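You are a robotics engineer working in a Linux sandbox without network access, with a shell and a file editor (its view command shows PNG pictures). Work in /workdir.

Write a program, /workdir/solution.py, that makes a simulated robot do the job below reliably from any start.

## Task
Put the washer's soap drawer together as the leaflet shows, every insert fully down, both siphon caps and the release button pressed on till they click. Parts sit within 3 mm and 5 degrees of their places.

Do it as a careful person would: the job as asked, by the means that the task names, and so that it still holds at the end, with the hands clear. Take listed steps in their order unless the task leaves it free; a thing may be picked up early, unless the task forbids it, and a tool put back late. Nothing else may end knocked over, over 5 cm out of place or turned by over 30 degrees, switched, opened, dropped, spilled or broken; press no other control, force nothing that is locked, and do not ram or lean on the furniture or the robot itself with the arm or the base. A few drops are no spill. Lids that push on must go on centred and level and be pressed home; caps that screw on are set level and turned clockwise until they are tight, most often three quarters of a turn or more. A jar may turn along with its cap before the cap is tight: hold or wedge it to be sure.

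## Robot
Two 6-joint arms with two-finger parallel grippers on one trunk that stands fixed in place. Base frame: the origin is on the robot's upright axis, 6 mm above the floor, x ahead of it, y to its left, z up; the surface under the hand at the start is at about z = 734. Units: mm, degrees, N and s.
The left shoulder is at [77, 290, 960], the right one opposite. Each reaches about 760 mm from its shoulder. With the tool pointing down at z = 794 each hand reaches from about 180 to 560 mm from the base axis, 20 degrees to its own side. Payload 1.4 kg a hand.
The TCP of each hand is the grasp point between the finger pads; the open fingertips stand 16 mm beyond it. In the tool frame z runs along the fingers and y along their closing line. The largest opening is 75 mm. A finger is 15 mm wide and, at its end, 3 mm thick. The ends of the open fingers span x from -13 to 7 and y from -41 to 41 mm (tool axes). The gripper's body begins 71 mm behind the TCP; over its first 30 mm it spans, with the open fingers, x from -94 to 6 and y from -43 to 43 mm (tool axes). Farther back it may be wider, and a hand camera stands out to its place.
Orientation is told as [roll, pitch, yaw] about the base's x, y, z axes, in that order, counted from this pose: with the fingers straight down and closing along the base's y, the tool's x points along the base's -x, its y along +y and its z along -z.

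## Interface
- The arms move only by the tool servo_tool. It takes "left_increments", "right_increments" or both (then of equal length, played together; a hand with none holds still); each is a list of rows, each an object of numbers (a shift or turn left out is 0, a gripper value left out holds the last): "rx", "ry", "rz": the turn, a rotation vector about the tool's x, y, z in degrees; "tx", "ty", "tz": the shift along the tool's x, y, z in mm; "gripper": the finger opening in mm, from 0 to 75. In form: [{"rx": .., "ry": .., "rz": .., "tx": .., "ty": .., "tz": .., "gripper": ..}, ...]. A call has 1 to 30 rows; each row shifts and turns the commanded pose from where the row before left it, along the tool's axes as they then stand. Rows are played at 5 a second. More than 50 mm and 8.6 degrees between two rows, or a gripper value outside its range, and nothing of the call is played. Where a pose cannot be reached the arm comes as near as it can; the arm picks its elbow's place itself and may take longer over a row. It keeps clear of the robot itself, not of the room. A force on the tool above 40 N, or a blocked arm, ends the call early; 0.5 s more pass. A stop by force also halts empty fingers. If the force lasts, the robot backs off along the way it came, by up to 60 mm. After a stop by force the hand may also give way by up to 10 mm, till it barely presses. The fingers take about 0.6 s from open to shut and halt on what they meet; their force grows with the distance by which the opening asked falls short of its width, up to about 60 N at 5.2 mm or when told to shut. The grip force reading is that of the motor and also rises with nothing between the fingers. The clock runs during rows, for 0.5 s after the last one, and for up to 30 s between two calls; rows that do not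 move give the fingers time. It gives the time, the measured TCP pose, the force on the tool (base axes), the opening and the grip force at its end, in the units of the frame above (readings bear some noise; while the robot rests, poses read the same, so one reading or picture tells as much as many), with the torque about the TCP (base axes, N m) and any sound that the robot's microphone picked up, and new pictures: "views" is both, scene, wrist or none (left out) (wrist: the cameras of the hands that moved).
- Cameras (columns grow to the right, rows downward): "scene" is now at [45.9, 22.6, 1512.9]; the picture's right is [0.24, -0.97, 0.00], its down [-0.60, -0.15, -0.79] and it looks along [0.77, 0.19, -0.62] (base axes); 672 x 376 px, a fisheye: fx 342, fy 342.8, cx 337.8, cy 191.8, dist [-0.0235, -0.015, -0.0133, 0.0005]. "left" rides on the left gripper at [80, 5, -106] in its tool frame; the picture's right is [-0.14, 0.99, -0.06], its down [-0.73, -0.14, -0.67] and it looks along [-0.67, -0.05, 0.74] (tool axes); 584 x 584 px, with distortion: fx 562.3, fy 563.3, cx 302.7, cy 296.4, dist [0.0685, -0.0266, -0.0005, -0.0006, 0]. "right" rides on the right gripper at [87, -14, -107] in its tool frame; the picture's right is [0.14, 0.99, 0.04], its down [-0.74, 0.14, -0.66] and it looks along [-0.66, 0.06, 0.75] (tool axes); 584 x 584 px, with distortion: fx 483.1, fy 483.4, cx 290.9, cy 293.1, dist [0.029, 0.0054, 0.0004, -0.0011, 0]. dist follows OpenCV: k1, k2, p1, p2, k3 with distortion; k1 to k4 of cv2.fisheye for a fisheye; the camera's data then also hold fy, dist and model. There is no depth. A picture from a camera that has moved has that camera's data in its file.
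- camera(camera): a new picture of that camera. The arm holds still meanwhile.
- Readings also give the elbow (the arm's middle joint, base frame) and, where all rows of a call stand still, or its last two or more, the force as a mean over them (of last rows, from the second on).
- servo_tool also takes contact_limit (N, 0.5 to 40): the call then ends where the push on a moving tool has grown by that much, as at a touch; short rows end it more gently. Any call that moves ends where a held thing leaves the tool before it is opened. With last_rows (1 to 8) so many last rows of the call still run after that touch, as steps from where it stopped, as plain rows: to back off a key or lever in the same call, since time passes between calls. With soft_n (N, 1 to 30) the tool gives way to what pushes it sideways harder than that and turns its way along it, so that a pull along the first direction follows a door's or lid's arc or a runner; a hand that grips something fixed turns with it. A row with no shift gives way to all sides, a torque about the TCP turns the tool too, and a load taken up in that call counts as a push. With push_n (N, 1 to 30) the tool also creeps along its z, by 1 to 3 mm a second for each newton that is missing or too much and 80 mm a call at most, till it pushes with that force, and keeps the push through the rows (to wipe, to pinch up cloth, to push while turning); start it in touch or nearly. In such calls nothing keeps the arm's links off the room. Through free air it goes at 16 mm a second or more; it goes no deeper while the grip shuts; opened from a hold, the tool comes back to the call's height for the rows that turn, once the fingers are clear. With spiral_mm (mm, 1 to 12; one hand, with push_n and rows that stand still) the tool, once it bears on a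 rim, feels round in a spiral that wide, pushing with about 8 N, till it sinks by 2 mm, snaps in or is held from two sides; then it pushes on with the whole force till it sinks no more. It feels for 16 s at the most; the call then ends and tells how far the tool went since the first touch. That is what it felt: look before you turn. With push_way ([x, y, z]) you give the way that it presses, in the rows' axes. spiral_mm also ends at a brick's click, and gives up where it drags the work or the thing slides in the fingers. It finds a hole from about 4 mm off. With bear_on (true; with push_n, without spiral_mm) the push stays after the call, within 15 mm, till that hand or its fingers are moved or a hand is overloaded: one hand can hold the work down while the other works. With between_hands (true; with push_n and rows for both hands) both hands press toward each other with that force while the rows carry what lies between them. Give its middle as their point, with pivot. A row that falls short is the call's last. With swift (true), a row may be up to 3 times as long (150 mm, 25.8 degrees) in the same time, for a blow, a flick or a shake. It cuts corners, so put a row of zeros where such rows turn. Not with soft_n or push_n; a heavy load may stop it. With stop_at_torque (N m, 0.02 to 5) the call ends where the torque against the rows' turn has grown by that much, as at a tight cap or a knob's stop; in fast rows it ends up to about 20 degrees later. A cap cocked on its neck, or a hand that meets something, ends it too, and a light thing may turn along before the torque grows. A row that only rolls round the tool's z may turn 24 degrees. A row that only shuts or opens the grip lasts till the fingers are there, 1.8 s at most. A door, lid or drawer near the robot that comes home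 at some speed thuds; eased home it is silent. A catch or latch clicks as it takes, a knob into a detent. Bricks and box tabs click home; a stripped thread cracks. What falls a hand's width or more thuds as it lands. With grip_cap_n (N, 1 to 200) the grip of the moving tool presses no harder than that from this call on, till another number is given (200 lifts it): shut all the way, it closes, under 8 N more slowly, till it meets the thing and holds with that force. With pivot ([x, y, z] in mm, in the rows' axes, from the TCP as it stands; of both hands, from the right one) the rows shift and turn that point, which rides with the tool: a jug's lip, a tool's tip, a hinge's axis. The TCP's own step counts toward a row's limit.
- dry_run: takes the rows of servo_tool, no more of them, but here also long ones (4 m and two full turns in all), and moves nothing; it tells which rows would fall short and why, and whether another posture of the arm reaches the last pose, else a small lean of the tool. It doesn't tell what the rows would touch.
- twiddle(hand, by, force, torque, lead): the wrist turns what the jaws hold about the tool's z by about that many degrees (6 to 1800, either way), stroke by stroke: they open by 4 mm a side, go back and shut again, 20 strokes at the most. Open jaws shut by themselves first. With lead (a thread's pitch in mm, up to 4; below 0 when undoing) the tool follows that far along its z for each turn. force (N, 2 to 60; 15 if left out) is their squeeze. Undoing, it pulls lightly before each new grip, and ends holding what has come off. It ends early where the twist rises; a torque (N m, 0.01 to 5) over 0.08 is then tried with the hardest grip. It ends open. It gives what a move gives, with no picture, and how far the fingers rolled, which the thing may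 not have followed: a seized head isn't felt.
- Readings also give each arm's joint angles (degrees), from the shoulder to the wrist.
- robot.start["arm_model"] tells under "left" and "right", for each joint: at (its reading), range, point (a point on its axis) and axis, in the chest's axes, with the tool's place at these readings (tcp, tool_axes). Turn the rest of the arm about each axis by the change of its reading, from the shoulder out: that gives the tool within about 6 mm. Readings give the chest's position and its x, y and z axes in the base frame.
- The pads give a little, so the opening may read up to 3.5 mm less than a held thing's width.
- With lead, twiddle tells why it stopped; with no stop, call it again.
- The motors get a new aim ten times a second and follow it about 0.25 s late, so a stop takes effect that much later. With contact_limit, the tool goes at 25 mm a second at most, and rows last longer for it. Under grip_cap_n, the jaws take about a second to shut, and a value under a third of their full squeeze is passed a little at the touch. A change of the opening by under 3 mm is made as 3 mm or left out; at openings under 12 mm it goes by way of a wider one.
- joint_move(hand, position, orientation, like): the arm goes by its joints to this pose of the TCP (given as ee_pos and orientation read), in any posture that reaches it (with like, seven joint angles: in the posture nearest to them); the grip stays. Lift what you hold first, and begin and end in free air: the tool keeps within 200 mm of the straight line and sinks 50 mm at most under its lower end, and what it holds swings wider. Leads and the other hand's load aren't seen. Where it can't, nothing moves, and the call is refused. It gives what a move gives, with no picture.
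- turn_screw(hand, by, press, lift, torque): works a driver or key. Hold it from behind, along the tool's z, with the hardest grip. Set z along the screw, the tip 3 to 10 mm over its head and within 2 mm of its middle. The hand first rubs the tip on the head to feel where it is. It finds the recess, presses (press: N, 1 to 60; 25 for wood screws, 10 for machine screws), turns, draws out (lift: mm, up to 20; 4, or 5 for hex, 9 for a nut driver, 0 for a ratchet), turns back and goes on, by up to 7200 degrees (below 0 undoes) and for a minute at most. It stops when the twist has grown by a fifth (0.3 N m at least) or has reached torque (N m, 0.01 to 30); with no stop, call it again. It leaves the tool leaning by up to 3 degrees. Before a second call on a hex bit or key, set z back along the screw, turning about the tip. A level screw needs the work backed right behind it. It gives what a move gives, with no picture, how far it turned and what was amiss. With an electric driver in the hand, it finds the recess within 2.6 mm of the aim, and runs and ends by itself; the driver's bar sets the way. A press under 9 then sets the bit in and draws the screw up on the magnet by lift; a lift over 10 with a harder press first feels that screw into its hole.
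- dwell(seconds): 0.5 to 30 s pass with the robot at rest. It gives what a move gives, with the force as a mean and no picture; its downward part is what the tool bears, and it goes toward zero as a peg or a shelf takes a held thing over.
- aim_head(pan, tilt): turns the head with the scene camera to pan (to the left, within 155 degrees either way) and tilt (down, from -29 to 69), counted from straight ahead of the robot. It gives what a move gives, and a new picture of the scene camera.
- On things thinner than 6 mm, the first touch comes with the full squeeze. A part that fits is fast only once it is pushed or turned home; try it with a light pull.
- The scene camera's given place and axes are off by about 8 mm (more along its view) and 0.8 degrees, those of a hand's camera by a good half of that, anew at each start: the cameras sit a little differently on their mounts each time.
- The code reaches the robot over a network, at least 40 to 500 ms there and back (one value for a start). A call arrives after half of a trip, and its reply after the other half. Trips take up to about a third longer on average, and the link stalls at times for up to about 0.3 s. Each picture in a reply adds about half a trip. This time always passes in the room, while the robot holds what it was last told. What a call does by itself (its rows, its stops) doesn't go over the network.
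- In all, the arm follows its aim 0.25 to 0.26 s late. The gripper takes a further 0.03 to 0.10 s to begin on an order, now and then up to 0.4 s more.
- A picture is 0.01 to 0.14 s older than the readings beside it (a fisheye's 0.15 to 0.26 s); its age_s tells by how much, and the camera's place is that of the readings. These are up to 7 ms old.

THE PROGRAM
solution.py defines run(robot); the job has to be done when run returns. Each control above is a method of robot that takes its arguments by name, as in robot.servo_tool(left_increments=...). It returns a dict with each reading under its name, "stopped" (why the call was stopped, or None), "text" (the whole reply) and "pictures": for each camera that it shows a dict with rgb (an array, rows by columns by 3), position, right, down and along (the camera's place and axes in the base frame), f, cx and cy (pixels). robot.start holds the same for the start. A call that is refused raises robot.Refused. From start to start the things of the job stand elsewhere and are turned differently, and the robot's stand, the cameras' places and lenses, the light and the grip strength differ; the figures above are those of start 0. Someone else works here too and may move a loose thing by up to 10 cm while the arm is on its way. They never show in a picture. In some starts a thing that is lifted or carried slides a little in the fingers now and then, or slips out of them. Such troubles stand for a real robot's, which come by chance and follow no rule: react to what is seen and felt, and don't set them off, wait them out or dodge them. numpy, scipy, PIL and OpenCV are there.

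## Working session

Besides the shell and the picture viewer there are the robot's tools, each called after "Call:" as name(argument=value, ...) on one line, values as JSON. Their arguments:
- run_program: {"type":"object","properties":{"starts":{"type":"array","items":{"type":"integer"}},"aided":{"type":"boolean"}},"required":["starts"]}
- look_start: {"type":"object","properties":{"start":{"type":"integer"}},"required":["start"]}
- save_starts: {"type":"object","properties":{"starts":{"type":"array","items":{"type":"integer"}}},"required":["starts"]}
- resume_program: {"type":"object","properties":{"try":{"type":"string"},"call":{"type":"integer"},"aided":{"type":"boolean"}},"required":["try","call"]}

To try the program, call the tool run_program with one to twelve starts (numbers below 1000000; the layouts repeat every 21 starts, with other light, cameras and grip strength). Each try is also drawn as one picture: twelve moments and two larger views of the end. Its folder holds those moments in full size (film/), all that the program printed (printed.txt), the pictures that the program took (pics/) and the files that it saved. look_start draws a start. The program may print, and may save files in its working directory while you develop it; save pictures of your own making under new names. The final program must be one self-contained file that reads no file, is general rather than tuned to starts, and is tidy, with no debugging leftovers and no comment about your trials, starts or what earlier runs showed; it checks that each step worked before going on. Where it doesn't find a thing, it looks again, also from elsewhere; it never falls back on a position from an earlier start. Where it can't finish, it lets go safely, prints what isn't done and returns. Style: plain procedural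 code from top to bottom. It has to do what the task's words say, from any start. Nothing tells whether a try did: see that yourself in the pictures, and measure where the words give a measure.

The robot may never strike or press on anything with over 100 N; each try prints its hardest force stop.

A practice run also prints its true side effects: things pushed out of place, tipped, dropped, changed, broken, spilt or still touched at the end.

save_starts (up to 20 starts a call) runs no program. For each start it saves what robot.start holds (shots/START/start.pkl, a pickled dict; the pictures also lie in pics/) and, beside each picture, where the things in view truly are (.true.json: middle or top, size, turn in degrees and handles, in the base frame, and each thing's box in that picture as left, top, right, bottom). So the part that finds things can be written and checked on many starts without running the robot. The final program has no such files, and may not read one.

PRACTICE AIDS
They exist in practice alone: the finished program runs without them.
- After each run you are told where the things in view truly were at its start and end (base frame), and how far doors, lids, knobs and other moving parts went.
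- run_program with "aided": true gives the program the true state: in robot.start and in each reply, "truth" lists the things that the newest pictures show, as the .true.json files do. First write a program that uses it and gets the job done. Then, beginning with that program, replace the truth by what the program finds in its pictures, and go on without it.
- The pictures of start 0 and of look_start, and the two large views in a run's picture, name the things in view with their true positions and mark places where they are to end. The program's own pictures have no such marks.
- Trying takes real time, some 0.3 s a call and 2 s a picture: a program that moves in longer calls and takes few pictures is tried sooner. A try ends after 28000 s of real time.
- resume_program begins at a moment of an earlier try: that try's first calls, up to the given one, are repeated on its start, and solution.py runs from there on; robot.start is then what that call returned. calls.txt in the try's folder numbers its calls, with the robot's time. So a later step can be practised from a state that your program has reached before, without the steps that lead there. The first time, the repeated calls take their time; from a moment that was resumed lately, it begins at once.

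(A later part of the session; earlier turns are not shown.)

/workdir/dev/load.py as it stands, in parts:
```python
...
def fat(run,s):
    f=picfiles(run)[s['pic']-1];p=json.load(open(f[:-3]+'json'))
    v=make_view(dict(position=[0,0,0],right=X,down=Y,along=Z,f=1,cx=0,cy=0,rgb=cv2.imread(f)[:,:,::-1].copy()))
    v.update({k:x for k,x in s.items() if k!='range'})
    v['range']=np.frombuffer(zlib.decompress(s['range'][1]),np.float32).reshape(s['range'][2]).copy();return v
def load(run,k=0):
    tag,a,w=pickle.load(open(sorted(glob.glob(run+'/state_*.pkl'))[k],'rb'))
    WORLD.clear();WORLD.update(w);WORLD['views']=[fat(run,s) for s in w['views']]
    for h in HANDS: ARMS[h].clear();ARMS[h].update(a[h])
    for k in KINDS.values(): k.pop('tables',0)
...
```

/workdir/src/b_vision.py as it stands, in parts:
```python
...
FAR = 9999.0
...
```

```bash
cd /workdir && cat src/g_find.py src/h_handle.py
```

```text
# ---------------------------------------------------------------------------
# Finding the parts: roughly by their colours, exactly by their edges
# ---------------------------------------------------------------------------
# Middle and spread of log(red / green) and log(blue / green), with the drawer counted as grey.
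COLOURS = [("blue", -0.6, 0.43, 0.28, 0.14), ("warm", 0.68, -0.95, 0.13, 0.3), ("warm", 0.22, -1.3, 0.13, 0.3),
           ("green", -0.48, -0.68, 0.2, 0.15), ("grey", 0.03, -0.04, 0.07, 0.08),
           ("ground", -0.22, -0.14, 0.07, 0.09), ("ground", 0.28, -0.39, 0.1, 0.12)]


def tints(rgb):
    levels = np.log(rgb + np.float32(3))
    return levels[..., ::2] - levels[..., 1:2]


def learn_casts(views):
    """Each camera's colour cast, from the white drawer."""
    points = apply(WORLD["drawer"], shift_grid(45, 8) * (2, 1, 0) + 40 * Z)
    for camera in {view["camera"] for view in views}:
        pixels = [pick_pixels(view["rgb"], project(view, points[in_sight(view, points)]))
                  for view in views if view["camera"] == camera]
        WORLD["casts"][camera] = np.median(tints(np.vstack(pixels)), 0)


def has_colour(view, colour):
    if "colours" not in view:
        a, b = np.moveaxis(tints(view["rgb"]) - WORLD["casts"][view["camera"]], -1, 0)
        view["colours"] = np.argmin([((a - a0) / sa) ** 2 + ((b - b0) / sb) ** 2 + 2 * float(np.log(sa * sb))
                                     for _, a0, b0, sa, sb in COLOURS], 0).astype(np.uint8)
    return np.array([entry[0] == colour for entry in COLOURS])[view["colours"]]


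def others_than(part):
    return [other for other in WORLD["parts"] if other is not part and other["pose"] is not None]


def screens_for(part):
    return ([(DRAWER, WORLD["drawer"]), (FIXTURES, WORLD["board"])]
            + [(KINDS[other["kind"]]["shape"], other["pose"]) for other in others_than(part)])


def covered(view, shape, place):
    """The pixels that a shape covers, with a margin."""
    mask, points = np.zeros(view["range"].shape, np.uint8), apply(place, shape["points"])
    points = points[apply(inv(view["pose"]), points)[:, 2] > 20]
    if len(points):
        cv2.fillConvexPoly(mask, cv2.convexHull(project(view, points).astype(np.int32)), 1)
    return cv2.dilate(mask, np.ones((3, 3), np.uint8), iterations=1 if view["fisheye"] else 4) > 0


def beyond_table(view):
    """The pixels that show the room round the table."""
    top = cv2.erode(has_colour(view, "ground").astype(np.uint8), np.ones((5, 5), np.uint8))
    patches = [patch for patch in cv2.findContours(top, cv2.RETR_EXTERNAL, cv2.CHAIN_APPROX_SIMPLE)[0]
               if cv2.contourArea(patch) > 0.01 * top.size]
    return cv2.fillConvexPoly(top * 0, cv2.convexHull(np.vstack(patches)), 1) == 0 if patches else top < 0


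def votes(view, part, place=None):
    """For each pixel 1 if it may show the part, -1 if it does not, and 0 if something known is in the way.
    With the part's rough pose, only what stands before it is in the way."""
    kind = KINDS[part["kind"]]
    matching, unknown = has_colour(view, kind["colour"]), view["range"] < FAR
    if place is None:
        unknown |= covered(view, LEAFLET, WORLD["leaflet"]) | beyond_table(view)
    known = [(DRAWER, WORLD["drawer"], "grey")] + [(KINDS[other["kind"]]["shape"], other["pose"], KINDS[other["kind"]]["colour"])
                                                   for other in others_than(part)]
    for shape, where, colour in known:
        before = place is None or blocked(shape, apply(inv(where), view["pose"][:3, 3]),
                                          apply(inv(where) @ place, kind["shape"]["filling"])).any()
        unknown |= covered(view, shape, where) & np.where(matching, colour == kind["colour"], before)
    return cv2.GaussianBlur(np.where(unknown, 0, np.where(matching, 1, -1)).astype(np.float32), (0, 0), 1)


def singled_out(view, part, ballot):
    """A view with the votes for a part, and with only the edges next to that part's colour."""
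    near = cv2.dilate(has_colour(view, KINDS[part["kind"]]["colour"]).astype(np.uint8), np.ones((9, 9), np.uint8))
    weight = (0.05 + 0.95 * cv2.GaussianBlur(near.astype(np.float32), (0, 0), 1))[..., None]
    return dict(view, gx=view["gx"] * weight, gy=view["gy"] * weight, ballot=ballot, blur=None)


def likely_spots(part, views, ballots, count=3):
    """Points above the ground that have the part's colour in all views, the best first."""
    shape = KINDS[part["kind"]]["shape"]
    grid = np.stack(np.meshgrid(np.arange(170, 800, 5.0), np.arange(-600, 600, 5.0), [0.0], indexing="ij"), -1)[:, :, 0]
    grid[..., 2] = ground_height(grid)
    layers = [sum(pick_pixels(ballot, project(view, grid + height * Z)) for view, ballot in zip(views, ballots))
              for height in np.arange(5, shape["size"][2], 15)]
    merit, spots = ndimage.gaussian_filter(np.square(np.maximum(layers, 0)).sum(0), norm(shape["size"]) / 25), []
    for _ in range(count):
        if merit.max() > 0.01:
            spots.append(grid.reshape(-1, 3)[merit.argmax()])
            merit[norm(grid - spots[-1], axis=-1) < 0.4 * norm(shape["size"]) + 10] = 0
    return spots


def magnification(view, point):
    return view["focal"][0] / norm(view["pose"][:3, 3] - point)


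def best_shift(shape, place, shifts, views, reluctance=0.0):
    """The best agreement of edges and colour over these shifts of a pose, and the pose that has it."""
    filling, scores = apply(place, shape["filling"][:30]) + shifts[:, None], -reluctance * norm(shifts, axis=1)
    for view in views:
        blur = 2.5 * max(magnification(view, place[:3, 3]), 1.3)
        blur = view["blur"] if abs((view["blur"] or 0) - blur) < 1.5 else int(blur + 0.5)
        scores += (score_shifts(view, shape, place, shifts, blur, 70)
                   + 0.4 * pick_pixels(view["ballot"], project(view, filling)).mean(1))
    return scores.max(), shifted(place, shifts[scores.argmax()])


def colour_share(part, place, views, screens):
    """How much of a part at this pose has the part's colour, where it is in sight."""
    kind, hits = KINDS[part["kind"]], []
    points = apply(place, kind["shape"]["filling"])
    for view in views:
        hits += list(pick_pixels(has_colour(view, kind["colour"]), project(view, points[in_sight(view, points, screens)])))
    return np.sum(hits) / (len(hits) + 1)


def fit_part(part, views, place, belief, reaches=(7, 5, 3, 2, 1.5), expected=None, pivot=None):
    """An edge fit of a part, with a merit that also counts its colour."""
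    screens = screens_for(part)
    fit = fit_edges(views, KINDS[part["kind"]]["shape"], place, belief, reaches, screens, expected, pivot)
    fit["merit"] = fit["score"] * min(colour_share(part, fit["pose"], views, screens) / 0.85, 1)
    return fit


def leaning_guess(shape, place, views):
    """Tip a pose about, step by step, while that improves it."""
    shifts = np.vstack([shift_grid(5, 2.5) + height * Z for height in (-5, -2.5, 0, 2.5, 5)])
    score = -np.inf
    for angle in (10, 10, 10, 5, 5, 2.5):
        for axis in (X, -X, Y, -Y, Z, -Z):
            guess = best_shift(shape, nudged(place, np.r_[0, 0, 0, angle * axis], apply(place, shape["middle"])), shifts, views)
            score, place = max((score, place), guess, key=lambda choice: choice[0])
    return place


def pose_near(part, spot, views):
    """The best fit of a part that lies about this spot in any way."""
    kind = KINDS[part["kind"]]
    shape, size = kind["shape"], norm(kind["shape"]["size"])
    shifts, guesses = shift_grid(8 + size / 6, 1.5 + size / 60), []
    for rest in kind["rests"]:
        span = 360 // len(kind["alike"]) if abs(rest[2, 2]) > 0.9 else 360
        for yaw in np.arange(0, span, 15 if size < 50 else 7.5 if rest is UPRIGHT else 12):
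            guesses.append(best_shift(shape, resting(shape, spot, turn(Z * yaw) @ rest), shifts, views))
    guesses.sort(key=lambda guess: -guess[0])
    distinct = []
    for _, guess in guesses:
        if all(norm(turn_vector(guess @ inv(other))) > 25 for other in distinct):
            distinct.append(guess)
    fits = [fit_part(part, views, guess, trust([5, 5, 2, 0.3, 0.3, 8])) for guess in distinct[:3]]
    best = max(fits, key=lambda fit: fit["merit"])
    if best["merit"] < 0.55:
        for guess in distinct[:2]:
            fit = fit_part(part, views, leaning_guess(shape, guess, views), trust([4] * 6))
            best = fit if fit["merit"] > best["merit"] + 0.06 else best
    return best


def right_way_round(part, place, views, evidence=0.0):
    """A round part's pose with its underside at the end that shows a dark bore."""
    if KINDS[part["kind"]]["alike"] is not ALL_TURNS:
        return place, np.inf
    flipped = place @ pose(2 * KINDS[part["kind"]]["shape"]["middle"], UPSIDE_DOWN)
    ring = np.array([way[:3, 0] for way in ALL_TURNS])
    for sign, end in ((1, place), (-1, flipped)):
        bore, rim = apply(end, shift_grid(3, 1)), apply(end, ring * 6.5)
        for view in views:
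            sight = end[:3, 3] - view["pose"][:3, 3]
            facing = unit(sight) @ end[:3, 2]
            if facing * 9 * view["focal"][0] / norm(sight) > 5 and in_sight(view, bore, screens_for(part)).all():
                nudge = fit_part(part, [view], end, trust([2, 2, 2, 0.1, 0.1, 0.1]), (3, 2))["pose"] @ inv(end)
                dark, light = (np.median(pick_pixels(view["rgb"], project(view, apply(nudge, points))).mean(-1))
                               for points in (bore, rim))
                log("   end", sign, facing, dark / (light + 1))
                evidence += sign * facing * np.clip((0.75 - dark / (light + 1)) / 0.15, -1.2, 2)
    return place if evidence >= 0 else flipped, abs(evidence)


def locate(part, views):
    """Search these views for a part. Gives the best fit, or None."""
    ballots, best = [votes(view, part) for view in views], None
    for spot in likely_spots(part, views, ballots):
        near = spot + shift_grid(20, 10) + 15 * Z
        sharpness = [in_sight(view, near, screens_for(part)).mean() ** 2 * magnification(view, spot) for view in views]
        some = [index for index in np.argsort(sharpness)[::-1][:3] if sharpness[index] > 0.05]
        if some:
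            fit = pose_near(part, spot, [singled_out(views[index], part, ballots[index]) for index in some])
            log("   spot", part["kind"], spot, np.array(some), fit["merit"], fit["score"])
            best = fit if best is None or fit["merit"] > best["merit"] else best
            if best["merit"] > 0.4:
                break
    if best is None or best["merit"] < 0.2:
        return None
    best["pose"], best["sureness"] = right_way_round(part, best["pose"], views)
    return best


def track(part, views, place, belief, shifts, turns=((0, 0, 0),), pivot=None):
    """Fit a part that is near this pose, by about one of the shifts and turns."""
    shape, views = KINDS[part["kind"]]["shape"], [singled_out(view, part, votes(view, part, place)) for view in views]
    pivot = apply(place, shape["middle"]) if pivot is None else pivot
    guesses = [best_shift(shape, nudged(place, np.r_[0, 0, 0, angles], pivot), shifts, views, 0.005) for angles in turns]
    guesses.sort(key=lambda guess: -guess[0])
    fits = [fit_part(part, views, guess, belief, expected=place, pivot=pivot) for _, guess in guesses[:2] + [(0, place)]]
    fit = max(fits, key=lambda choice: choice["merit"] - 0.005 * norm(difference(choice["pose"], place, pivot)[:3]))
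    keep("track", part["kind"], views, fit, place, belief, shifts, turns, pivot, WORLD["parts"], WORLD["drawer"])
    return fit


def track_lying(part, views):
    tilted = np.abs(part["pose"][2, :3]).max() < 0.995 and abs(part["pose"][2, 2]) > 0.1
    belief = trust([4, 4, 1.0] + [3 if tilted else 0.3] * 2 + [5])
    return track(part, views, part["pose"], belief, shift_grid(12, 1.2), np.outer((-6, 0, 6), Z))


def registered(view):
    """A hand's view, its pose mended by what it shows of the drawer and the board."""
    screens = [(KINDS[part["kind"]]["shape"], part["pose"]) for part in others_than(None)]
    pivot = at_height(view, view["centre"] * (1, 0.6), WORLD["board"][2, 3])[0]
    fit = fit_edges([view], STATION, WORLD["board"], trust([2] * 3 + [0.3] * 3), (7, 5, 3, 2, 1.5), screens, pivot=pivot)
    if fit["score"] > 0.5 and fit["count"] > 100:
        view["pose"] = WORLD["board"] @ inv(fit["pose"]) @ view["pose"]
    return view


def best_look(robot, target, azimuths, distance, elevation=58):
    """Look at a point with the hand that can do it best."""
    choices = {hand: view_joints(hand, target, azimuths, distance, elevation, 80) for hand in HANDS}
    hand = min(HANDS, key=lambda hand: choices[hand][1] + norm(tool_now(hand)[:3, 3] - target) / 600)
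    travel(robot, hand, choices[hand][0], WIDE_OPEN)
    return registered(hand_view(robot, hand))


def azimuth_of(direction):
    return float(np.degrees(np.arctan2(direction[1], direction[0])))


def inspect(robot, part):
    """Look closely at a part whose pose is known roughly. Tells whether it is there."""
    shape, views = KINDS[part["kind"]]["shape"], []
    azimuths, elevation = range(0, 360, 15), 58
    if part["pose"][2, 2] > 0.9 and shape["size"][0] < 0.2 * shape["size"][1]:
        azimuths, elevation = azimuth_of(part["pose"][:3, 0]) + np.array([-30, 0, 30, 150, 180, 210]), 50
    for _ in range(3):
        if part["sureness"] < 1 and abs(part["pose"][2, 2]) < 0.5:
            azimuths, elevation = azimuth_of(part["pose"][:3, 2]) + np.array([0, 180]) + (0, 25, -25)[len(views)], 45
        views.append(best_look(robot, apply(part["pose"], shape["middle"]), azimuths, 170 + norm(shape["size"]) / 2, elevation))
        fit = track_lying(part, views)
        if fit["merit"] < 0.5:
            fit = max([fit, locate(part, views) or fit], key=lambda choice: choice["merit"])
        log("inspect", part["kind"], fit["merit"], difference(fit["pose"], part["pose"], fit["pivot"]))
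        if fit["merit"] > 0.33:
            part["pose"], part["sureness"] = right_way_round(part, fit["pose"], views, part["sureness"] * ("sureness" not in fit))
            if part["sureness"] > 0.5 and (fit["merit"] > 0.5 or len(views) > 1):
                return True
        azimuths = azimuth_of(views[-1]["pose"][:3, 2]) + np.array([-70, 70])
    return fit["merit"] > 0.33


def search_for(robot, part):
    """Look for a part where it was last, then all over the board."""
    views = []
    stops = [(part["last"], azimuth, 330, 70) for azimuth in (-40, 40) if "last" in part]
    stops += [(apply(WORLD["board"], (*target, 25)), azimuth + 15, distance + 40, elevation)
              for _, target, azimuth, distance, elevation in TOUR]
    for target, azimuth, distance, elevation in stops:
        views = views[-4:] + [best_look(robot, target, [azimuth], distance, elevation)]
        fit = locate(part, views) if len(views) > 1 else None
        if fit and fit["merit"] > 0.33:
            part.update(pose=fit["pose"], sureness=fit["sureness"])
            if inspect(robot, part):
                return
            part["pose"] = None
    raise Trouble(f"the {part['kind']} is not to be found")


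def find_parts(robot):
    """Find all parts in the views of the survey, the larger of each colour first."""
    views = WORLD.pop("views")
    learn_casts(views)
    views = [registered(view) if view["camera"] in HANDS else view for view in views]
    for kind in ("grille", "strainer", "gate", "panel", "divider", "cap", "cap", "button"):
        part = {"kind": kind, "pose": None}
        WORLD["parts"].append(part)
        fit = locate(part, views)
        if fit and fit["merit"] > 0.33:
            part.update(pose=fit["pose"], sureness=fit["sureness"])
        else:
            search_for(robot, part)


# ---------------------------------------------------------------------------
# Taking parts and setting them down
# ---------------------------------------------------------------------------
def lose(part):
    """Note that a part's pose is no longer known."""
    for hand, arm in ARMS.items():
        if arm["held"] is part:
            part["pose"], arm["held"] = tool_now(hand) @ part["in_hand"], None
    part["last"] = np.r_[part["pose"][:2, 3], WORLD["board"][2, 3]]
    part["pose"] = None
    return Trouble(f"the {part['kind']} is not where it should be")


def check_hold(hand):
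    part = ARMS[hand]["held"]
    if ARMS[hand]["gap"] < max(part["width"] / 2 - 1, 0.6):
        raise lose(part)


def take(robot, part, move):
    """Come over a part, see where it is from there, grip it and lift it."""
    hand = move["hand"]
    grip, width, _ = (column[move["grip"]] for column in grip_table(hand, part["kind"]))
    part["pose"] = move["start"]
    goal = part["pose"] @ grip
    travel(robot, hand, joints_for(hand, shifted(goal, 30 * Z)), move["opening"])
    fit = track_lying(part, [hand_view(robot, hand)])
    log("take", part["kind"], fit["merit"], fit["count"], difference(fit["pose"], part["pose"], fit["pivot"]))
    if fit["merit"] < 0.33:
        part.setdefault("bad grips", []).append((hand, move["grip"]))
        raise lose(part)
    goal = nudged(goal, difference(fit["pose"], part["pose"], apply(goal, PINCH)) * (1, 1, 1, 0, 0, 1), apply(goal, PINCH))
    if norm((goal - tool_now(hand))[:2, 3]) > 5:
        go_straight(robot, hand, shifted(goal, 30 * Z))
    settle(robot, hand, goal, tolerance=(move["opening"] - width) / 9)
    go_straight(robot, hand, goal, 8)
    for _ in range(3):
        high = (apply(tool_now(hand), PINCH) - apply(goal, PINCH))[2]
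        if abs(high) < 3 or not jog(robot, hand, np.sign(high)):
            break
    settle(robot, hand, goal, tries=5)
    relax(robot, hand, width + 6)
    play(robot, hand, [ARMS[hand]["aim"]] * 3, 0)
    log("gripped", ARMS[hand]["gap"], difference(tool_now(hand), goal, apply(goal, PINCH)))
    if not max(width - 4.5, 0.6) < ARMS[hand]["gap"] < width + 2:
        relax(robot, hand, move["opening"])
        rise(robot, hand, 50)
        part.setdefault("bad grips", []).append((hand, move["grip"]))
        raise Trouble(f"the fingers missed the {part['kind']}")
    slip = apply(inv(tool_now(hand)) @ goal, PINCH) - PINCH
    part.update(pose=None, in_hand=shifted(inv(grip), slip * (1, 0, 1)), width=width, grip=move["grip"])
    ARMS[hand]["held"] = part
    rise(robot, hand, 50, 8)
    check_hold(hand)


def let_go(robot, hand, spare):
    part = ARMS[hand]["held"]
    relax(robot, hand)
    part["pose"], ARMS[hand]["held"] = tool_now(hand) @ part["in_hand"], None
    play(robot, hand, [ARMS[hand]["aim"]] * 2, part["width"] + 3)
    relax(robot, hand, part["width"] + spare)
    rise(robot, hand, 50, 7)


def set_down(robot, hand, target):
    """Stand or lay the held part on the ground, in about the target pose."""
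    part = ARMS[hand]["held"]
    kind, goal = KINDS[part["kind"]], target @ inv(part["in_hand"])
    travel(robot, hand, joints_for(hand, shifted(goal, 25 * Z)))
    check_hold(hand)
    go_straight(robot, hand, goal, 5)
    for _ in range(5):
        if not jog(robot, hand, 1):
            break
    log("down", difference(tool_now(hand), goal, apply(goal, PINCH)), ARMS[hand]["force"])
    let_go(robot, hand, 20)
    rotation = levelled(part["kind"], part["pose"])[:3, :3]
    up = rotation[:, np.abs(rotation[2]).argmax()]
    level = turn_onto(up * np.sign(up[2]), Z) @ rotation
    part["pose"] = resting(kind["shape"], apply(part["pose"], kind["shape"]["middle"]), level)


def put_aside(robot, hand):
    """Set the held part down wherever that is easiest."""
    part = ARMS[hand]["held"]
    check_hold(hand)
    places = np.vstack(stops_for(part, KINDS[part["kind"]]["rests"]))
    costs = grip_costs(hand, part["kind"], places, obstacles_besides(), 30, 20, 1)[:, part["grip"]] + 5 * (places[:, 2, 2] < 0.9)
    if not np.isfinite(costs.min()):
        raise Trouble(f"there is no place to set the {part['kind']} down")
    set_down(robot, hand, places[costs.argmin()])
```

```bash
cd /workdir && cat src/i_insert.py src/z_run.py; cat dev/tail.py dev/sum.sh dev/show.py dev/x_a.py build.py
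```

```text
# ---------------------------------------------------------------------------
# Putting a held part into the drawer
# ---------------------------------------------------------------------------
def drawer_in(view, expected, point, screens):
    """The drawer's pose as a view has it, most exact about the given point; None if it is not about there."""
    right, down, _ = view["pose"][:3, :3].T
    shifts = shift_grid(9, 0.7, right, down)
    guess = shifted(expected, shifts[score_shifts(view, DRAWER, expected, shifts, 4, 500).argmax()])
    fits = [fit_edges([view], DRAWER, start, trust([3] * 3 + [0.6] * 3), (7, 5, 3, 2, 1.5, 1.5), screens, expected, point)
            for start in (guess, expected)]
    fit = max(fits, key=lambda choice: choice["score"])
    log("  drawer", view["camera"], fit["score"], fit["count"], difference(fit["pose"], expected, point))
    keep("drawer", view, fit)
    return fit["pose"] if fit["score"] > 0.42 and fit["count"] > 60 else None


def watch(robot, holder, point):
    """Bring the free hand to where its camera sees a point of the other from the side. Tells whether it can."""
    watcher, balls = other_hand(holder), balls_at(holder, ARMS[holder]["q"])
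    balls = np.vstack([balls + (0, 0, height, 0) for height in (-50, 0, 30)])
    azimuths = azimuth_of(tool_now(holder)[:3, 1]) + np.array([-15, 15, 165, 195])
    try:
        travel(robot, watcher, view_joints(watcher, point - 45 * Z, azimuths, 250, 50, 75, balls)[0], WIDE_OPEN, False)
    except Trouble:
        return False
    return True


def views_of_seat(robot, cameras, placed, drawer, point):
    """Views of these hands, matched up by the drawer, and the drawer's pose as the first one has it."""
    screens = [placed] + [(KINDS[part["kind"]]["shape"], part["pose"]) for part in others_than(None)]
    views = [hand_view(robot, cameras[0])]
    drawer = drawer_in(views[0], drawer, point, screens)
    if drawer is None:
        WORLD["drawer lost"] = True
        raise Trouble(f"the {cameras[0]} hand's camera does not find the drawer")
    for camera in cameras[1:]:
        view = hand_view(robot, camera)
        seen = drawer_in(view, WORLD["drawer"], point, screens)
        if seen is not None:
            views.append(dict(view, pose=drawer @ inv(seen) @ view["pose"]))
    return views, drawer


def see_in_hand(hand, views, radius):
    """Find how the held part lies between the fingers."""
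    part, tool = ARMS[hand]["held"], tool_now(hand)
    x, y, z = tool[:3, :3].T
    fits = []
    for reach, step in ((radius, 1.0), (16, 1.5)):
        fits.append(track(part, views, tool @ part["in_hand"], trust([3, 0.7, 3, 1, reach / 2 + 1, 1], tool[:3, :3]),
                          shift_grid(reach, step, x, z), np.outer(np.arange(-(reach // 2), reach // 2 + 1) * 2.5 * step, y),
                          apply(tool, PINCH)))
        log("in hand", len(views), fits[-1]["merit"], fits[-1]["count"], difference(inv(tool) @ fits[-1]["pose"], part["in_hand"], PINCH))
        if fits[-1]["merit"] > 0.5:
            break
    fit = fits[-1] if fits[-1]["merit"] > fits[0]["merit"] + 0.04 else fits[0]
    if fit["merit"] < 0.3:
        raise Trouble(f"the {part['kind']} is not to be seen in the hand")
    part["in_hand"] = inv(tool) @ fit["pose"]


def misplacement(hand, seat):
    """Shift and turn of the held part from its seat, along the drawer's axes."""
    miss = difference(tool_now(hand) @ ARMS[hand]["held"]["in_hand"], seat, seat[:3, 3])
    return (miss.reshape(2, 3) @ WORLD["drawer"][:3, :3]).ravel()


def tool_for(hand, seat, offset):
    """The tool pose at which the held part is so far shifted and turned from its seat."""
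    step = (np.reshape(offset, (2, 3)) @ WORLD["drawer"][:3, :3].T).ravel()
    return nudged(seat, step, seat[:3, 3]) @ inv(ARMS[hand]["held"]["in_hand"])


def line_up(robot, hand, step, in_drawer):
    """Bring the held part just over the mouth of its seat. Gives the seat as this arm sees it, and the hands that see it."""
    part, drawer = ARMS[hand]["held"], WORLD["drawer"]
    entry = np.r_[step["feel"][0], step["mouth"] - step["seat"][2], step["tilt"], 0]
    travel(robot, hand, joints_for(hand, shifted(tool_for(hand, drawer @ in_drawer, entry), (62 - step["mouth"]) * Z)))
    check_hold(hand)
    point = apply(tool_now(hand) @ part["in_hand"], 10 * Z)
    cameras = [hand] + [other_hand(hand)] * watch(robot, hand, point)
    for radius in (7, 3):
        held = KINDS[part["kind"]]["shape"], tool_now(hand) @ part["in_hand"]
        views, drawer = views_of_seat(robot, cameras, held, drawer, point)
        see_in_hand(hand, views, radius)
        seat = drawer @ in_drawer
        goal, miss = tool_for(hand, seat, entry), misplacement(hand, seat) - entry
        if norm(miss[:3] - 8 * Z) > 7 or norm(miss[3:5]) > 2 or radius > 3:
            go_straight(robot, hand, shifted(goal, 7 * point_slopes(hand, PINCH)[:3, 1] / point_slopes(hand, PINCH)[2, 1]), 7)
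        settle(robot, hand, goal, part["in_hand"][:3, 3], radius / 6, lowered=True)
        log("lined up", wrist_change(hand, goal, part["in_hand"][:3, 3], True)[1], misplacement(hand, seat) - entry)
    return seat, cameras


def feel_in(robot, hand, step, seat):
    """Land the part on the mouth of its seat by the shoulder, and slide it about by the wrist till it sinks in."""
    depth, point = step["mouth"] - step["seat"][2], ARMS[hand]["held"]["in_hand"][:3, 3]
    bearing = np.ptp(ARMS[hand]["leads"][:, 1]) / 2 + 1.1
    boost, now = np.zeros((2, 6)), misplacement(hand, seat)
    for index, spot in enumerate(step["feel"]):
        for _ in range(8):
            before, change = now, np.zeros(6)
            if index:
                wanted = now + np.r_[np.clip(spot - now[:2], -1.2, 1.2), 0, 0, 0, -now[5]]
                change = wrist_change(hand, tool_for(hand, seat, wanted), point, lowered=True)[0]
            load = (now[2] < depth + 2.5) * lead_for_force(hand, point, -2 * Z)
            nudge_wrist(robot, hand, change, boost, np.where(SHOULDER, bearing, load))
            now = misplacement(hand, seat)
            log("  feel", index, now - (0, 0, depth, 0, 0, 0), boost[:, 3:5].ravel(), ARMS[hand]["force"])
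            if now[2] < depth - step["sunk"]:
                return True
            if before[2] - now[2] < 1:
                if ARMS[hand]["force"][2] < 2.5 and bearing < 3.2:
                    bearing += 0.35
                elif index == 0 or (np.abs(spot - now[:2]) < 0.4).all():
                    break
    return False


def has_snapped():
    return bool(WORLD["sounds"]) and WORLD["sounds"][-1] != "pop"


def push_home(robot, hand, step, seat):
    """Push the part down its seat, harder while it does not move. Tells whether it got home."""
    arm, force, now = ARMS[hand], 0.0, misplacement(hand, seat)
    for _ in range(30):
        before = now
        q = joints_for(hand, tool_for(hand, seat, (0, 0, max(now[2] - np.clip(now[2], 2, 9), -4), 0, 0, 0)))
        if q is None:
            break
        aim = q + lead_for(hand, q - arm["q"], slow=True) + lead_for_force(hand, arm["held"]["in_hand"][:3, 3], -force * Z)
        play(robot, hand, list(np.linspace(arm["aim"], aim, 4)[1:]) + [aim])
        now = misplacement(hand, seat)
        log("  push", force, now, arm["force"], arm["gap"])
        if before[2] - now[2] < 1.5 or now[2] < 0:
            force += 4
        if has_snapped() or force > (33 if step["snaps"] else 20 if now[2] > 0.5 else 8):
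            break
    relax(robot, hand)
    log("relaxed", misplacement(hand, seat))
    return has_snapped() if step["snaps"] else misplacement(hand, seat)[2] < 2.5


def insert(robot, hand, step, target):
    """Put the held part in its seat and let go of it, then look whether it is fully down."""
    part, in_drawer = ARMS[hand]["held"], inv(WORLD["drawer"]) @ target
    for _ in range(3):
        seat, cameras = line_up(robot, hand, step, in_drawer)
        WORLD["sounds"].clear()
        if feel_in(robot, hand, step, seat) and push_home(robot, hand, step, seat):
            break
        relax(robot, hand)
        rise(robot, hand, 65 - step["seat"][2] - misplacement(hand, seat)[2], 6)
        check_hold(hand)
    else:
        raise Trouble(f"the {step['name']} does not go in")
    let_go(robot, hand, 8)
    part["pose"] = target
    views, drawer = views_of_seat(robot, cameras, (KINDS[part["kind"]]["shape"], seat), seat @ inv(in_drawer), seat[:3, 3] + 30 * Z)
    seat = drawer @ in_drawer
    fit = track(part, views, seat, trust([0.5, 0.5, 3, 1, 1, 1]), np.outer(np.arange(-2, 50, 0.7), Z))
    miss = difference(fit["pose"], seat, fit["pivot"])
    log("RESULT", step["name"], fit["merit"], miss, WORLD["sounds"])
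    part["pose"] = WORLD["drawer"] @ inv(drawer) @ fit["pose"]
    if not (has_snapped() if step["snaps"] else fit["merit"] > 0.3 and norm(miss[:3]) < 2.2 and norm(miss[3:]) < 3):
        raise Trouble(f"the {step['name']} is not fully down")


# ---------------------------------------------------------------------------
# The job
# ---------------------------------------------------------------------------
def next_move(robot, step):
    """The part to move next for a step, and its move: a part for the step, or else one that is in its way."""
    loose = [part for part in WORLD["parts"] if not part.get("done")]
    wanted = [part for part in loose if part["kind"] == step["kind"]]
    for part in loose:
        if part["pose"] is None:
            search_for(robot, part)
    seat = apply(WORLD["drawer"], step["seat"])
    wanted.sort(key=lambda part: (not part.get("in work"), norm(part["pose"][:3, 3] - seat)))
    for part in wanted:
        if not inspect(robot, part):
            raise lose(part)
        move = plan_move(part, step)
        if move:
            part["in work"] = True
            return part, move
    loose.sort(key=lambda part: norm((part["pose"] - wanted[0]["pose"])[:3, 3]))
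    for part in loose[1:4]:
        move = plan_move(part, None) if inspect(robot, part) else None
        if move:
            return part, move
    raise Trouble(f"the {step['name']} cannot be gripped where it lies")


def do_step(robot, step):
    """Move parts till this step of the leaflet is done; after a mishap, look again and go on from there."""
    mishaps = []
    for _ in range(18):
        try:
            for hand in HANDS:
                if ARMS[hand]["held"]:
                    put_aside(robot, hand)
            checkpoint(step["name"])
            part, move = next_move(robot, step)
            log("PLAN", step["name"], part["kind"], move["hand"], move["cost"], move["final"], move["opening"], [round(np.degrees(np.arcsin((move[k] @ grip_table("left", part["kind"])[0][move["grip"]])[2, 0]))) for k in ("start", "target")], move["start"][:3, 3], move["target"][:3, 3])
            take(robot, part, move)
            if move["final"]:
                insert(robot, move["hand"], step, move["target"])
                part["done"] = True
                return
            set_down(robot, move["hand"], move["target"])
        except Trouble as trouble:
            log("TROUBLE", trouble)
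            mishaps.append(trouble)
            if len(mishaps) > 7:
                raise
    raise Trouble(f"the {step['name']} could not be brought to its place")


def run(robot):
    left_to_do = list(STEPS)
    try:
        get_bearings(robot)
        survey(robot)
        find_parts(robot)
        for step in STEPS:
            do_step(robot, step)
            left_to_do.pop(0)
    except (Trouble, robot.Refused) as trouble:
        print(f"Stopped because {trouble}. Not done: {', '.join(step['name'] for step in left_to_do)}.")
    for hand in HANDS:
        try:
            if ARMS[hand].get("held"):
                put_aside(robot, hand)
            if "board" in WORLD:
                travel(robot, hand, parked(hand))
        except (Trouble, robot.Refused) as trouble:
            print(f"The {hand} hand is not clear: {trouble}.")
    if not left_to_do:
        print("The soap drawer is put together.")

import pickle,time,faulthandler,traceback,zlib
np.set_printoptions(precision=1,suppress=True,linewidth=200)
RESUME=None;DEV={'calls':0,'pics':0,'t':0,'replies':[],'kept':[],'wait':0}
def log(*a):
    print('%d/%d'%(DEV['calls'],DEV['pics']),*[round(float(x),2) if isinstance(x,(float,np.floating)) else x for x in a],file=DEV['log'],flush=True)
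def slim(x):
    if isinstance(x,dict) and 'gx' in x:
        return {k:(('z',zlib.compress(v.tobytes()),v.shape) if k=='range' else v) for k,v in x.items() if k not in('gx','gy','rgb','maps','blur','colours','ballot')}
    if isinstance(x,(list,tuple)): return type(x)(slim(y) for y in x)
    return x
def keep(tag,*a):
    DEV['kept'].append(pickle.loads(pickle.dumps((tag,DEV['calls'])+tuple(slim(x) for x in a))))
def checkpoint(tag):
    log('checkpoint',tag)
    pickle.dump((tag,ARMS,{k:slim(v) for k,v in WORLD.items()}),open('state_%04d.pkl'%DEV['calls'],'wb'))
_make_view=make_view
def make_view(picture):
    return dict(_make_view(picture),pic=picture.get('pic',0))
class Proxy:
    def __init__(s,r): s.r=r;s.start=r.start;s.Refused=r.Refused
    def __getattr__(s,name):
        def call(**kw):
            faulthandler.dump_traceback_later(400,exit=True,file=DEV['log'])
            if DEV['calls']>3500 or time.time()-DEV['t0']>3600: raise SystemError('budget')
            t=time.time();DEV['calls']+=1;r=getattr(s.r,name)(**kw);DEV['wait']+=time.time()-t
            for p in r.get('pictures',{}).values(): DEV['pics']+=1;p['pic']=DEV['pics']
            DEV['t']=r.get('time_s',DEV['t'])
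            DEV['replies'].append((name,{h:ARMS[h].get('aim') for h in HANDS},[k for k in kw],{k:v for k,v in r.items() if k not in('pictures',)}))
            snd=[l for l in r.get('text','').splitlines() if 'sound' in l.lower() or 'heard' in l.lower()]
            if r.get('stopped') or snd: log('!!',r.get('stopped'),snd)
            return r
        return call
_run=run
def run(robot):
    DEV.update(log=open('log.txt','w'),t0=time.time())
    faulthandler.dump_traceback_later(400,exit=True,file=DEV['log'])
    try:
        if RESUME:
            tag,a,w=pickle.loads(RESUME);w['views']=[];WORLD.update(w)
            for h in HANDS: ARMS[h].update(a[h])
            resume(Proxy(robot),tag)
        else: _run(Proxy(robot))
    except Exception: print(traceback.format_exc()[-900:])
    finally:
        faulthandler.cancel_dump_traceback_later()
        pickle.dump(DEV['replies'],open('replies.pkl','wb'));pickle.dump(DEV['kept'],open('kept.pkl','wb'))
        print('calls %d pics %d sim %.0f real %.0f wait %.0f'%(DEV['calls'],DEV['pics'],DEV['t'],time.time()-DEV['t0'],DEV['wait']))
#!/bin/bash
# sum.sh [runprefix] : brief summary of a batch
p=${1:-$(ls -d /workdir/runs/* | tail -1 | xargs basename | cut -d_ -f1)}
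for d in /workdir/runs/${p}_*; do echo "== $(basename $d) plans $(grep -c PLAN $d/log.txt) lineups $(( $(grep -c 'lined up' $d/log.txt)/2 )) feels $(grep -c ' feel ' $d/log.txt) results $(grep -c RESULT $d/log.txt)"; grep -E "${2:-TROUBLE|!! }" $d/log.txt | grep -v "None \['heard: snap'\]" | cut -c1-170; done
"""show.py run call [call...]  : draws kept fits"""
exec(open('/workdir/dev/load.py').read())
run=sys.argv[1] if '/' in sys.argv[1] else sorted(glob.glob('runs/*_start'+sys.argv[1]))[-1];ims=[];CR=int(os.environ.get('C',400));SC=int(os.environ.get('S',1))
for k in pickle.load(open(run+'/kept.pkl','rb')):
    if k[0]=='track' and str(k[1]) in sys.argv[2:]:
        S=KINDS[k[2]]['shape']
        for s in k[3]: ims.append(label(draw(fat(run,s),[(S,k[4]['pose'])]+[(S,k[5])]*int(os.environ.get('G',1)),SC,CR),'%d %.2f'%(k[1],k[4]['merit'])))
    if k[0]=='drawer' and 'd%d'%k[1] in sys.argv[2:]: ims.append(label(cv2.resize(draw(fat(run,k[2]),[(DRAWER,k[3]['pose'])]),(CR,CR),interpolation=cv2.INTER_AREA),k[1]))
for a in sys.argv[2:]:
    if a[0]=='p': ims.append(label(cv2.resize(bright(cv2.imread(picfiles(run)[int(a[1:])-1])[::-1,::-1,::-1]),(CR,CR),interpolation=cv2.INTER_AREA),a))
montage(ims,min(len(ims),int(os.environ.get('N',4))))
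ONLY=None
def resume(robot,tag):
    WORLD.setdefault('sounds',[])
    names=[s['name'] for s in STEPS]
    for n in ONLY or range(names.index(tag),8): do_step(robot,STEPS[n])
"""build.py [dev/x_name.py | dev | final]"""
import glob,sys,re
mode=sys.argv[1]
src=''.join(open(f).read() for f in sorted(glob.glob('/workdir/src/*.py'))).rstrip()+'\n'
if mode=='final':
    src=''.join(l for l in src.splitlines(True) if not re.match(r'\s*(log|checkpoint|keep)\(',l))
else:
    src+='\n\n'+(open(mode).read() if mode!='dev' else '')+open('/workdir/dev/tail.py').read()
    if len(sys.argv)>2: src+='\nRESUME=%r\n'%open(sys.argv[2],'rb').read()
compile(src,'solution.py','exec');open('/workdir/solution.py','w').write(src);print(len(src.splitlines()),'lines')
```

```bash
cd /workdir && ls runs/015_start0 | head -30; grep -v "tour\|spot\|   end" runs/015_start0/log.txt | cut -c1-200 | head -70; cat dev/load.py
```

```text
calls.txt
film
film.png
kept.pkl
log.txt
pics
printed.txt
replies.pkl
solution.py
state_0029.pkl
state_0055.pkl
state_0059.pkl
state_0089.pkl
state_0132.pkl
29/13 checkpoint first siphon cap
31/14 inspect cap 0.73 [-0.6  0.8  0.6 -0.  -0.  -0.2]
31/14 PLAN first siphon cap cap left 11.2 False 42.0 [-5, -5] [492.7 172.6 756.8] [324.   -0.  743.3]
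33/15 take cap 0.67 84 [ 0.6 -1.6 -0.4 -0.  -0.  -0.2]
42/15 gripped 13.9 [ 3.4  1.3 -0.5 -1.5 -0.3 -0.1]
51/15 down [0.2 2.5 0.6 0.7 0.6 0.1] [-0.4  1.3  7.2]
55/15 checkpoint first siphon cap
57/16 inspect cap 0.68 [-2.5  3.6  1.   0.  -0.   0.7]
57/16 PLAN first siphon cap cap left 6.35 False 42.0 [-45, 40] [321.7   5.6 744.2] [400.8 291.4 747.3]
59/17 take cap 0.0 0 [ 0.  0.  0.  0. -0.  0.]
59/17 TROUBLE the cap is not where it should be
59/17 checkpoint first siphon cap
65/20 inspect cap 0.78 [ -3.3  12.8   0.4  -0.    0.  -96.2]
69/21 inspect cap 0.8 [ 0.  -0.  -0.1 -0.   0.1  0.2]
73/22 inspect cap 0.8 [-0.   0.  -0.  -0.   0.1  0. ]
77/23 inspect cap 0.0 [ 0.  0.  0. -0. -0. -0.]
81/24 inspect cap 0.8 [ 0.  -0.1  0.  -0.   0.   0.5]
85/25 inspect cap 0.8 [-0.  -0.   0.  -0.   0.   0.1]
85/25 PLAN first siphon cap cap right 9.57 False 42.0 [-5, -5] [296.7   3.7 743.5] [ 337.  -162.1  743.3]
89/26 take cap 0.0 0 [ 0.  0.  0. -0.  0.  0.]
89/26 TROUBLE the cap is not where it should be
89/26 checkpoint first siphon cap
118/33 inspect cap 0.0 [0. 0. 0. 0. 0. 0.]
123/34 inspect cap 0.0 [0. 0. 0. 0. 0. 0.]
128/35 inspect cap 0.65 [-1.  -0.9 -0.2 -0.  -0.  -6.6]
132/36 inspect cap 0.0 [ 0.  0.  0. -0. -0.  0.]
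132/36 TROUBLE there is no free way for the right hand
132/36 checkpoint first siphon cap
132/36 TROUBLE there is no free way for the right hand
132/36 checkpoint first siphon cap
132/36 TROUBLE there is no free way for the right hand
132/36 checkpoint first siphon cap
132/36 TROUBLE there is no free way for the right hand
132/36 checkpoint first siphon cap
132/36 TROUBLE there is no free way for the right hand
132/36 checkpoint first siphon cap
132/36 TROUBLE there is no free way for the right hand
exec(open('/workdir/dev/v.py').read())
import zlib
def log(*a):
    if VERB: print(*[round(float(x),2) if isinstance(x,(float,np.floating)) else x for x in a])
def keep(*a): pass
VERB=1
np.set_printoptions(precision=1,suppress=True,linewidth=200)
def picfiles(run):
    return sorted([f for f in glob.glob(run+'/pics/*.png') if '/000_' not in f],key=lambda f:int(os.path.basename(f).split('_')[0]))
def fat(run,s):
    f=picfiles(run)[s['pic']-1];p=json.load(open(f[:-3]+'json'))
    v=make_view(dict(position=[0,0,0],right=X,down=Y,along=Z,f=1,cx=0,cy=0,rgb=cv2.imread(f)[:,:,::-1].copy()))
    v.update({k:x for k,x in s.items() if k!='range'})
    v['range']=np.frombuffer(zlib.decompress(s['range'][1]),np.float32).reshape(s['range'][2]).copy();return v
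def load(run,k=0):
    tag,a,w=pickle.load(open(sorted(glob.glob(run+'/state_*.pkl'))[k],'rb'))
    WORLD.clear();WORLD.update(w);WORLD['views']=[fat(run,s) for s in w['views']]
    for h in HANDS: ARMS[h].clear();ARMS[h].update(a[h])
    for k in KINDS.values(): k.pop('tables',0)
NAME={'cap':'blue siphon cap','button':'orange release button','divider':'grey divider','gate':'green liquid gate','grille':'blue grille','strainer':'yellow strainer','panel':'front panel'}
def truths(run):
    T={}
    for r in pickle.load(open(run+'/replies.pkl','rb')):
        for t in r[3].get('truth',[]) or []: T[(t['name'],tuple(np.round(np.array(t.get('centre',t.get('top')))/8)))]=t
    return list(T.values())
def true_parts(run):
    T=truths(run);d=[t for t in T if t['name']=='soap drawer'][0]
    D=pose(d['centre'],turn(Z*d['yaw']))@pose((-11.5,0,-24));M=WORLD['board']@inv(D);out=[]
    for k in NAME:
        for t in T:
            if t['name']==NAME[k]: out.append((k,apply(M,t['centre']),t))
    return out
```

```bash
cd /workdir && cat dev/v.py; python dev/show.py 0 59 77 89 132 && python - <<'E'
exec(open('/workdir/dev/load.py').read())
run='runs/015_start0'
for k in pickle.load(open(run+'/kept.pkl','rb')):
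    if k[0]=='track' and k[1] in (59,77,89):
        v=fat(run,k[3][-1]); print(k[1],(v['range']<FAR).mean(), k[4]['pose'], k[5], [(p['kind'],None if p['pose'] is None else p['pose'][:3,3]) for p in k[10]])
E
```

```text
import sys,os,time;sys.path.insert(0,'/workdir/dev')
from lib import *
for f in sorted(glob.glob('/workdir/src/*.py')): exec(compile(open(f).read(),f,'exec'))
def draw(view,items,scale=1,crop=None,flip=True):
    im=bright(np.clip(view['rgb'],0,255));im=cv2.resize(im,None,fx=scale,fy=scale,interpolation=cv2.INTER_CUBIC)
    allp=[]
    for k,(shape,place) in enumerate(items):
        own,_=outline(shape,apply(inv(place),view['pose'][:3,3]));P=apply(place,own);px=project(view,P);ok=in_sight(view,P)
        px=(px+.5)*scale-.5;allp.append(px)
        for p in px[ok]: cv2.circle(im,tuple((p*16).round().astype(int)),14 if scale>1 else 8,[(255,0,0),(0,255,0),(255,255,0),(255,0,255),(0,255,255)][k%5],-1,cv2.LINE_AA,4)
    if crop:
        c=np.clip((allp[0].min(0)+allp[0].max(0))/2-crop/2,0,np.array(im.shape[1::-1])-crop).astype(int);im=im[c[1]:c[1]+crop,c[0]:c[0]+crop]
    return np.ascontiguousarray(im[::-1,::-1] if flip and not view['fisheye'] else im)
def rectify(view,T,o,u,v,w,h,s=5,grid=10):
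    a,b=np.meshgrid(np.arange(w*s)/s,np.arange(h*s)/s)
    uv=project(view,apply(T,np.array(o)+a[...,None]*u+b[...,None]*v)).astype(np.float32)
    im=cv2.remap(view['raw'] if 'raw' in view else view['rgb'],uv,None,cv2.INTER_CUBIC).astype(float)
    im=np.clip((im-np.percentile(im,1))*255/(np.percentile(im,99.7)-np.percentile(im,1)),0,255).astype(np.uint8)
    im[::grid*s,::s]=(255,0,0);im[::s,::grid*s]=(255,0,0)
    return im
59 0.4531220679301933 [[ -0.   -0.   -1.  321.7]
 [ -0.    1.   -0.    5.6]
 [  1.    0.   -0.  744.2]
 [  0.    0.    0.    1. ]] [[ -0.   -0.   -1.  321.7]
 [ -0.    1.   -0.    5.6]
 [  1.    0.   -0.  744.2]
 [  0.    0.    0.    1. ]] [('grille', array([ 540.5, -330. ,  747.8])), ('strainer', array([ 387.7, -295.2,  746. ])), ('gate', array([421.1, 190.4, 747.5])), ('panel', array([519.7, 333.8, 748.3])), ('divider', array([515.3, 216.7, 748.5])), ('cap', array([321.7,   5.6, 744.2])), ('cap', array([ 561. , -235.3,  756. ])), ('button', array([ 460.5, -217.3,  746.9]))]
77 0.34210217676862453 [[ -0.    0.    1.  296.6]
 [  0.    1.   -0.    4. ]
 [ -1.    0.   -0.  743.5]
 [  0.    0.    0.    1. ]] [[ -0.    0.    1.  296.6]
 [  0.    1.   -0.    4. ]
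 [ -1.    0.   -0.  743.5]
 [  0.    0.    0.    1. ]] [('grille', array([ 540.5, -330. ,  747.8])), ('strainer', array([ 387.7, -295.2,  746. ])), ('gate', array([421.1, 190.4, 747.5])), ('panel', array([519.7, 333.8, 748.3])), ('divider', array([515.3, 216.7, 748.5])), ('cap', array([296.6,   4. , 743.5])), ('cap', array([ 561. , -235.3,  756. ])), ('button', array([ 460.5, -217.3,  746.9]))]
89 0.3356076421467442 [[  0.    0.    1.  296.7]
 [  0.   -1.    0.    3.7]
 [  1.    0.   -0.  743.5]
 [  0.    0.    0.    1. ]] [[  0.    0.    1.  296.7]
 [  0.   -1.    0.    3.7]
 [  1.    0.   -0.  743.5]
 [  0.    0.    0.    1. ]] [('grille', array([ 540.5, -330. ,  747.8])), ('strainer', array([ 387.7, -295.2,  746. ])), ('gate', array([421.1, 190.4, 747.5])), ('panel', array([519.7, 333.8, 748.3])), ('divider', array([515.3, 216.7, 748.5])), ('cap', array([296.7,   3.7, 743.5])), ('cap', array([ 561. , -235.3,  756. ])), ('button', array([ 460.5, -217.3,  746.9]))]
```

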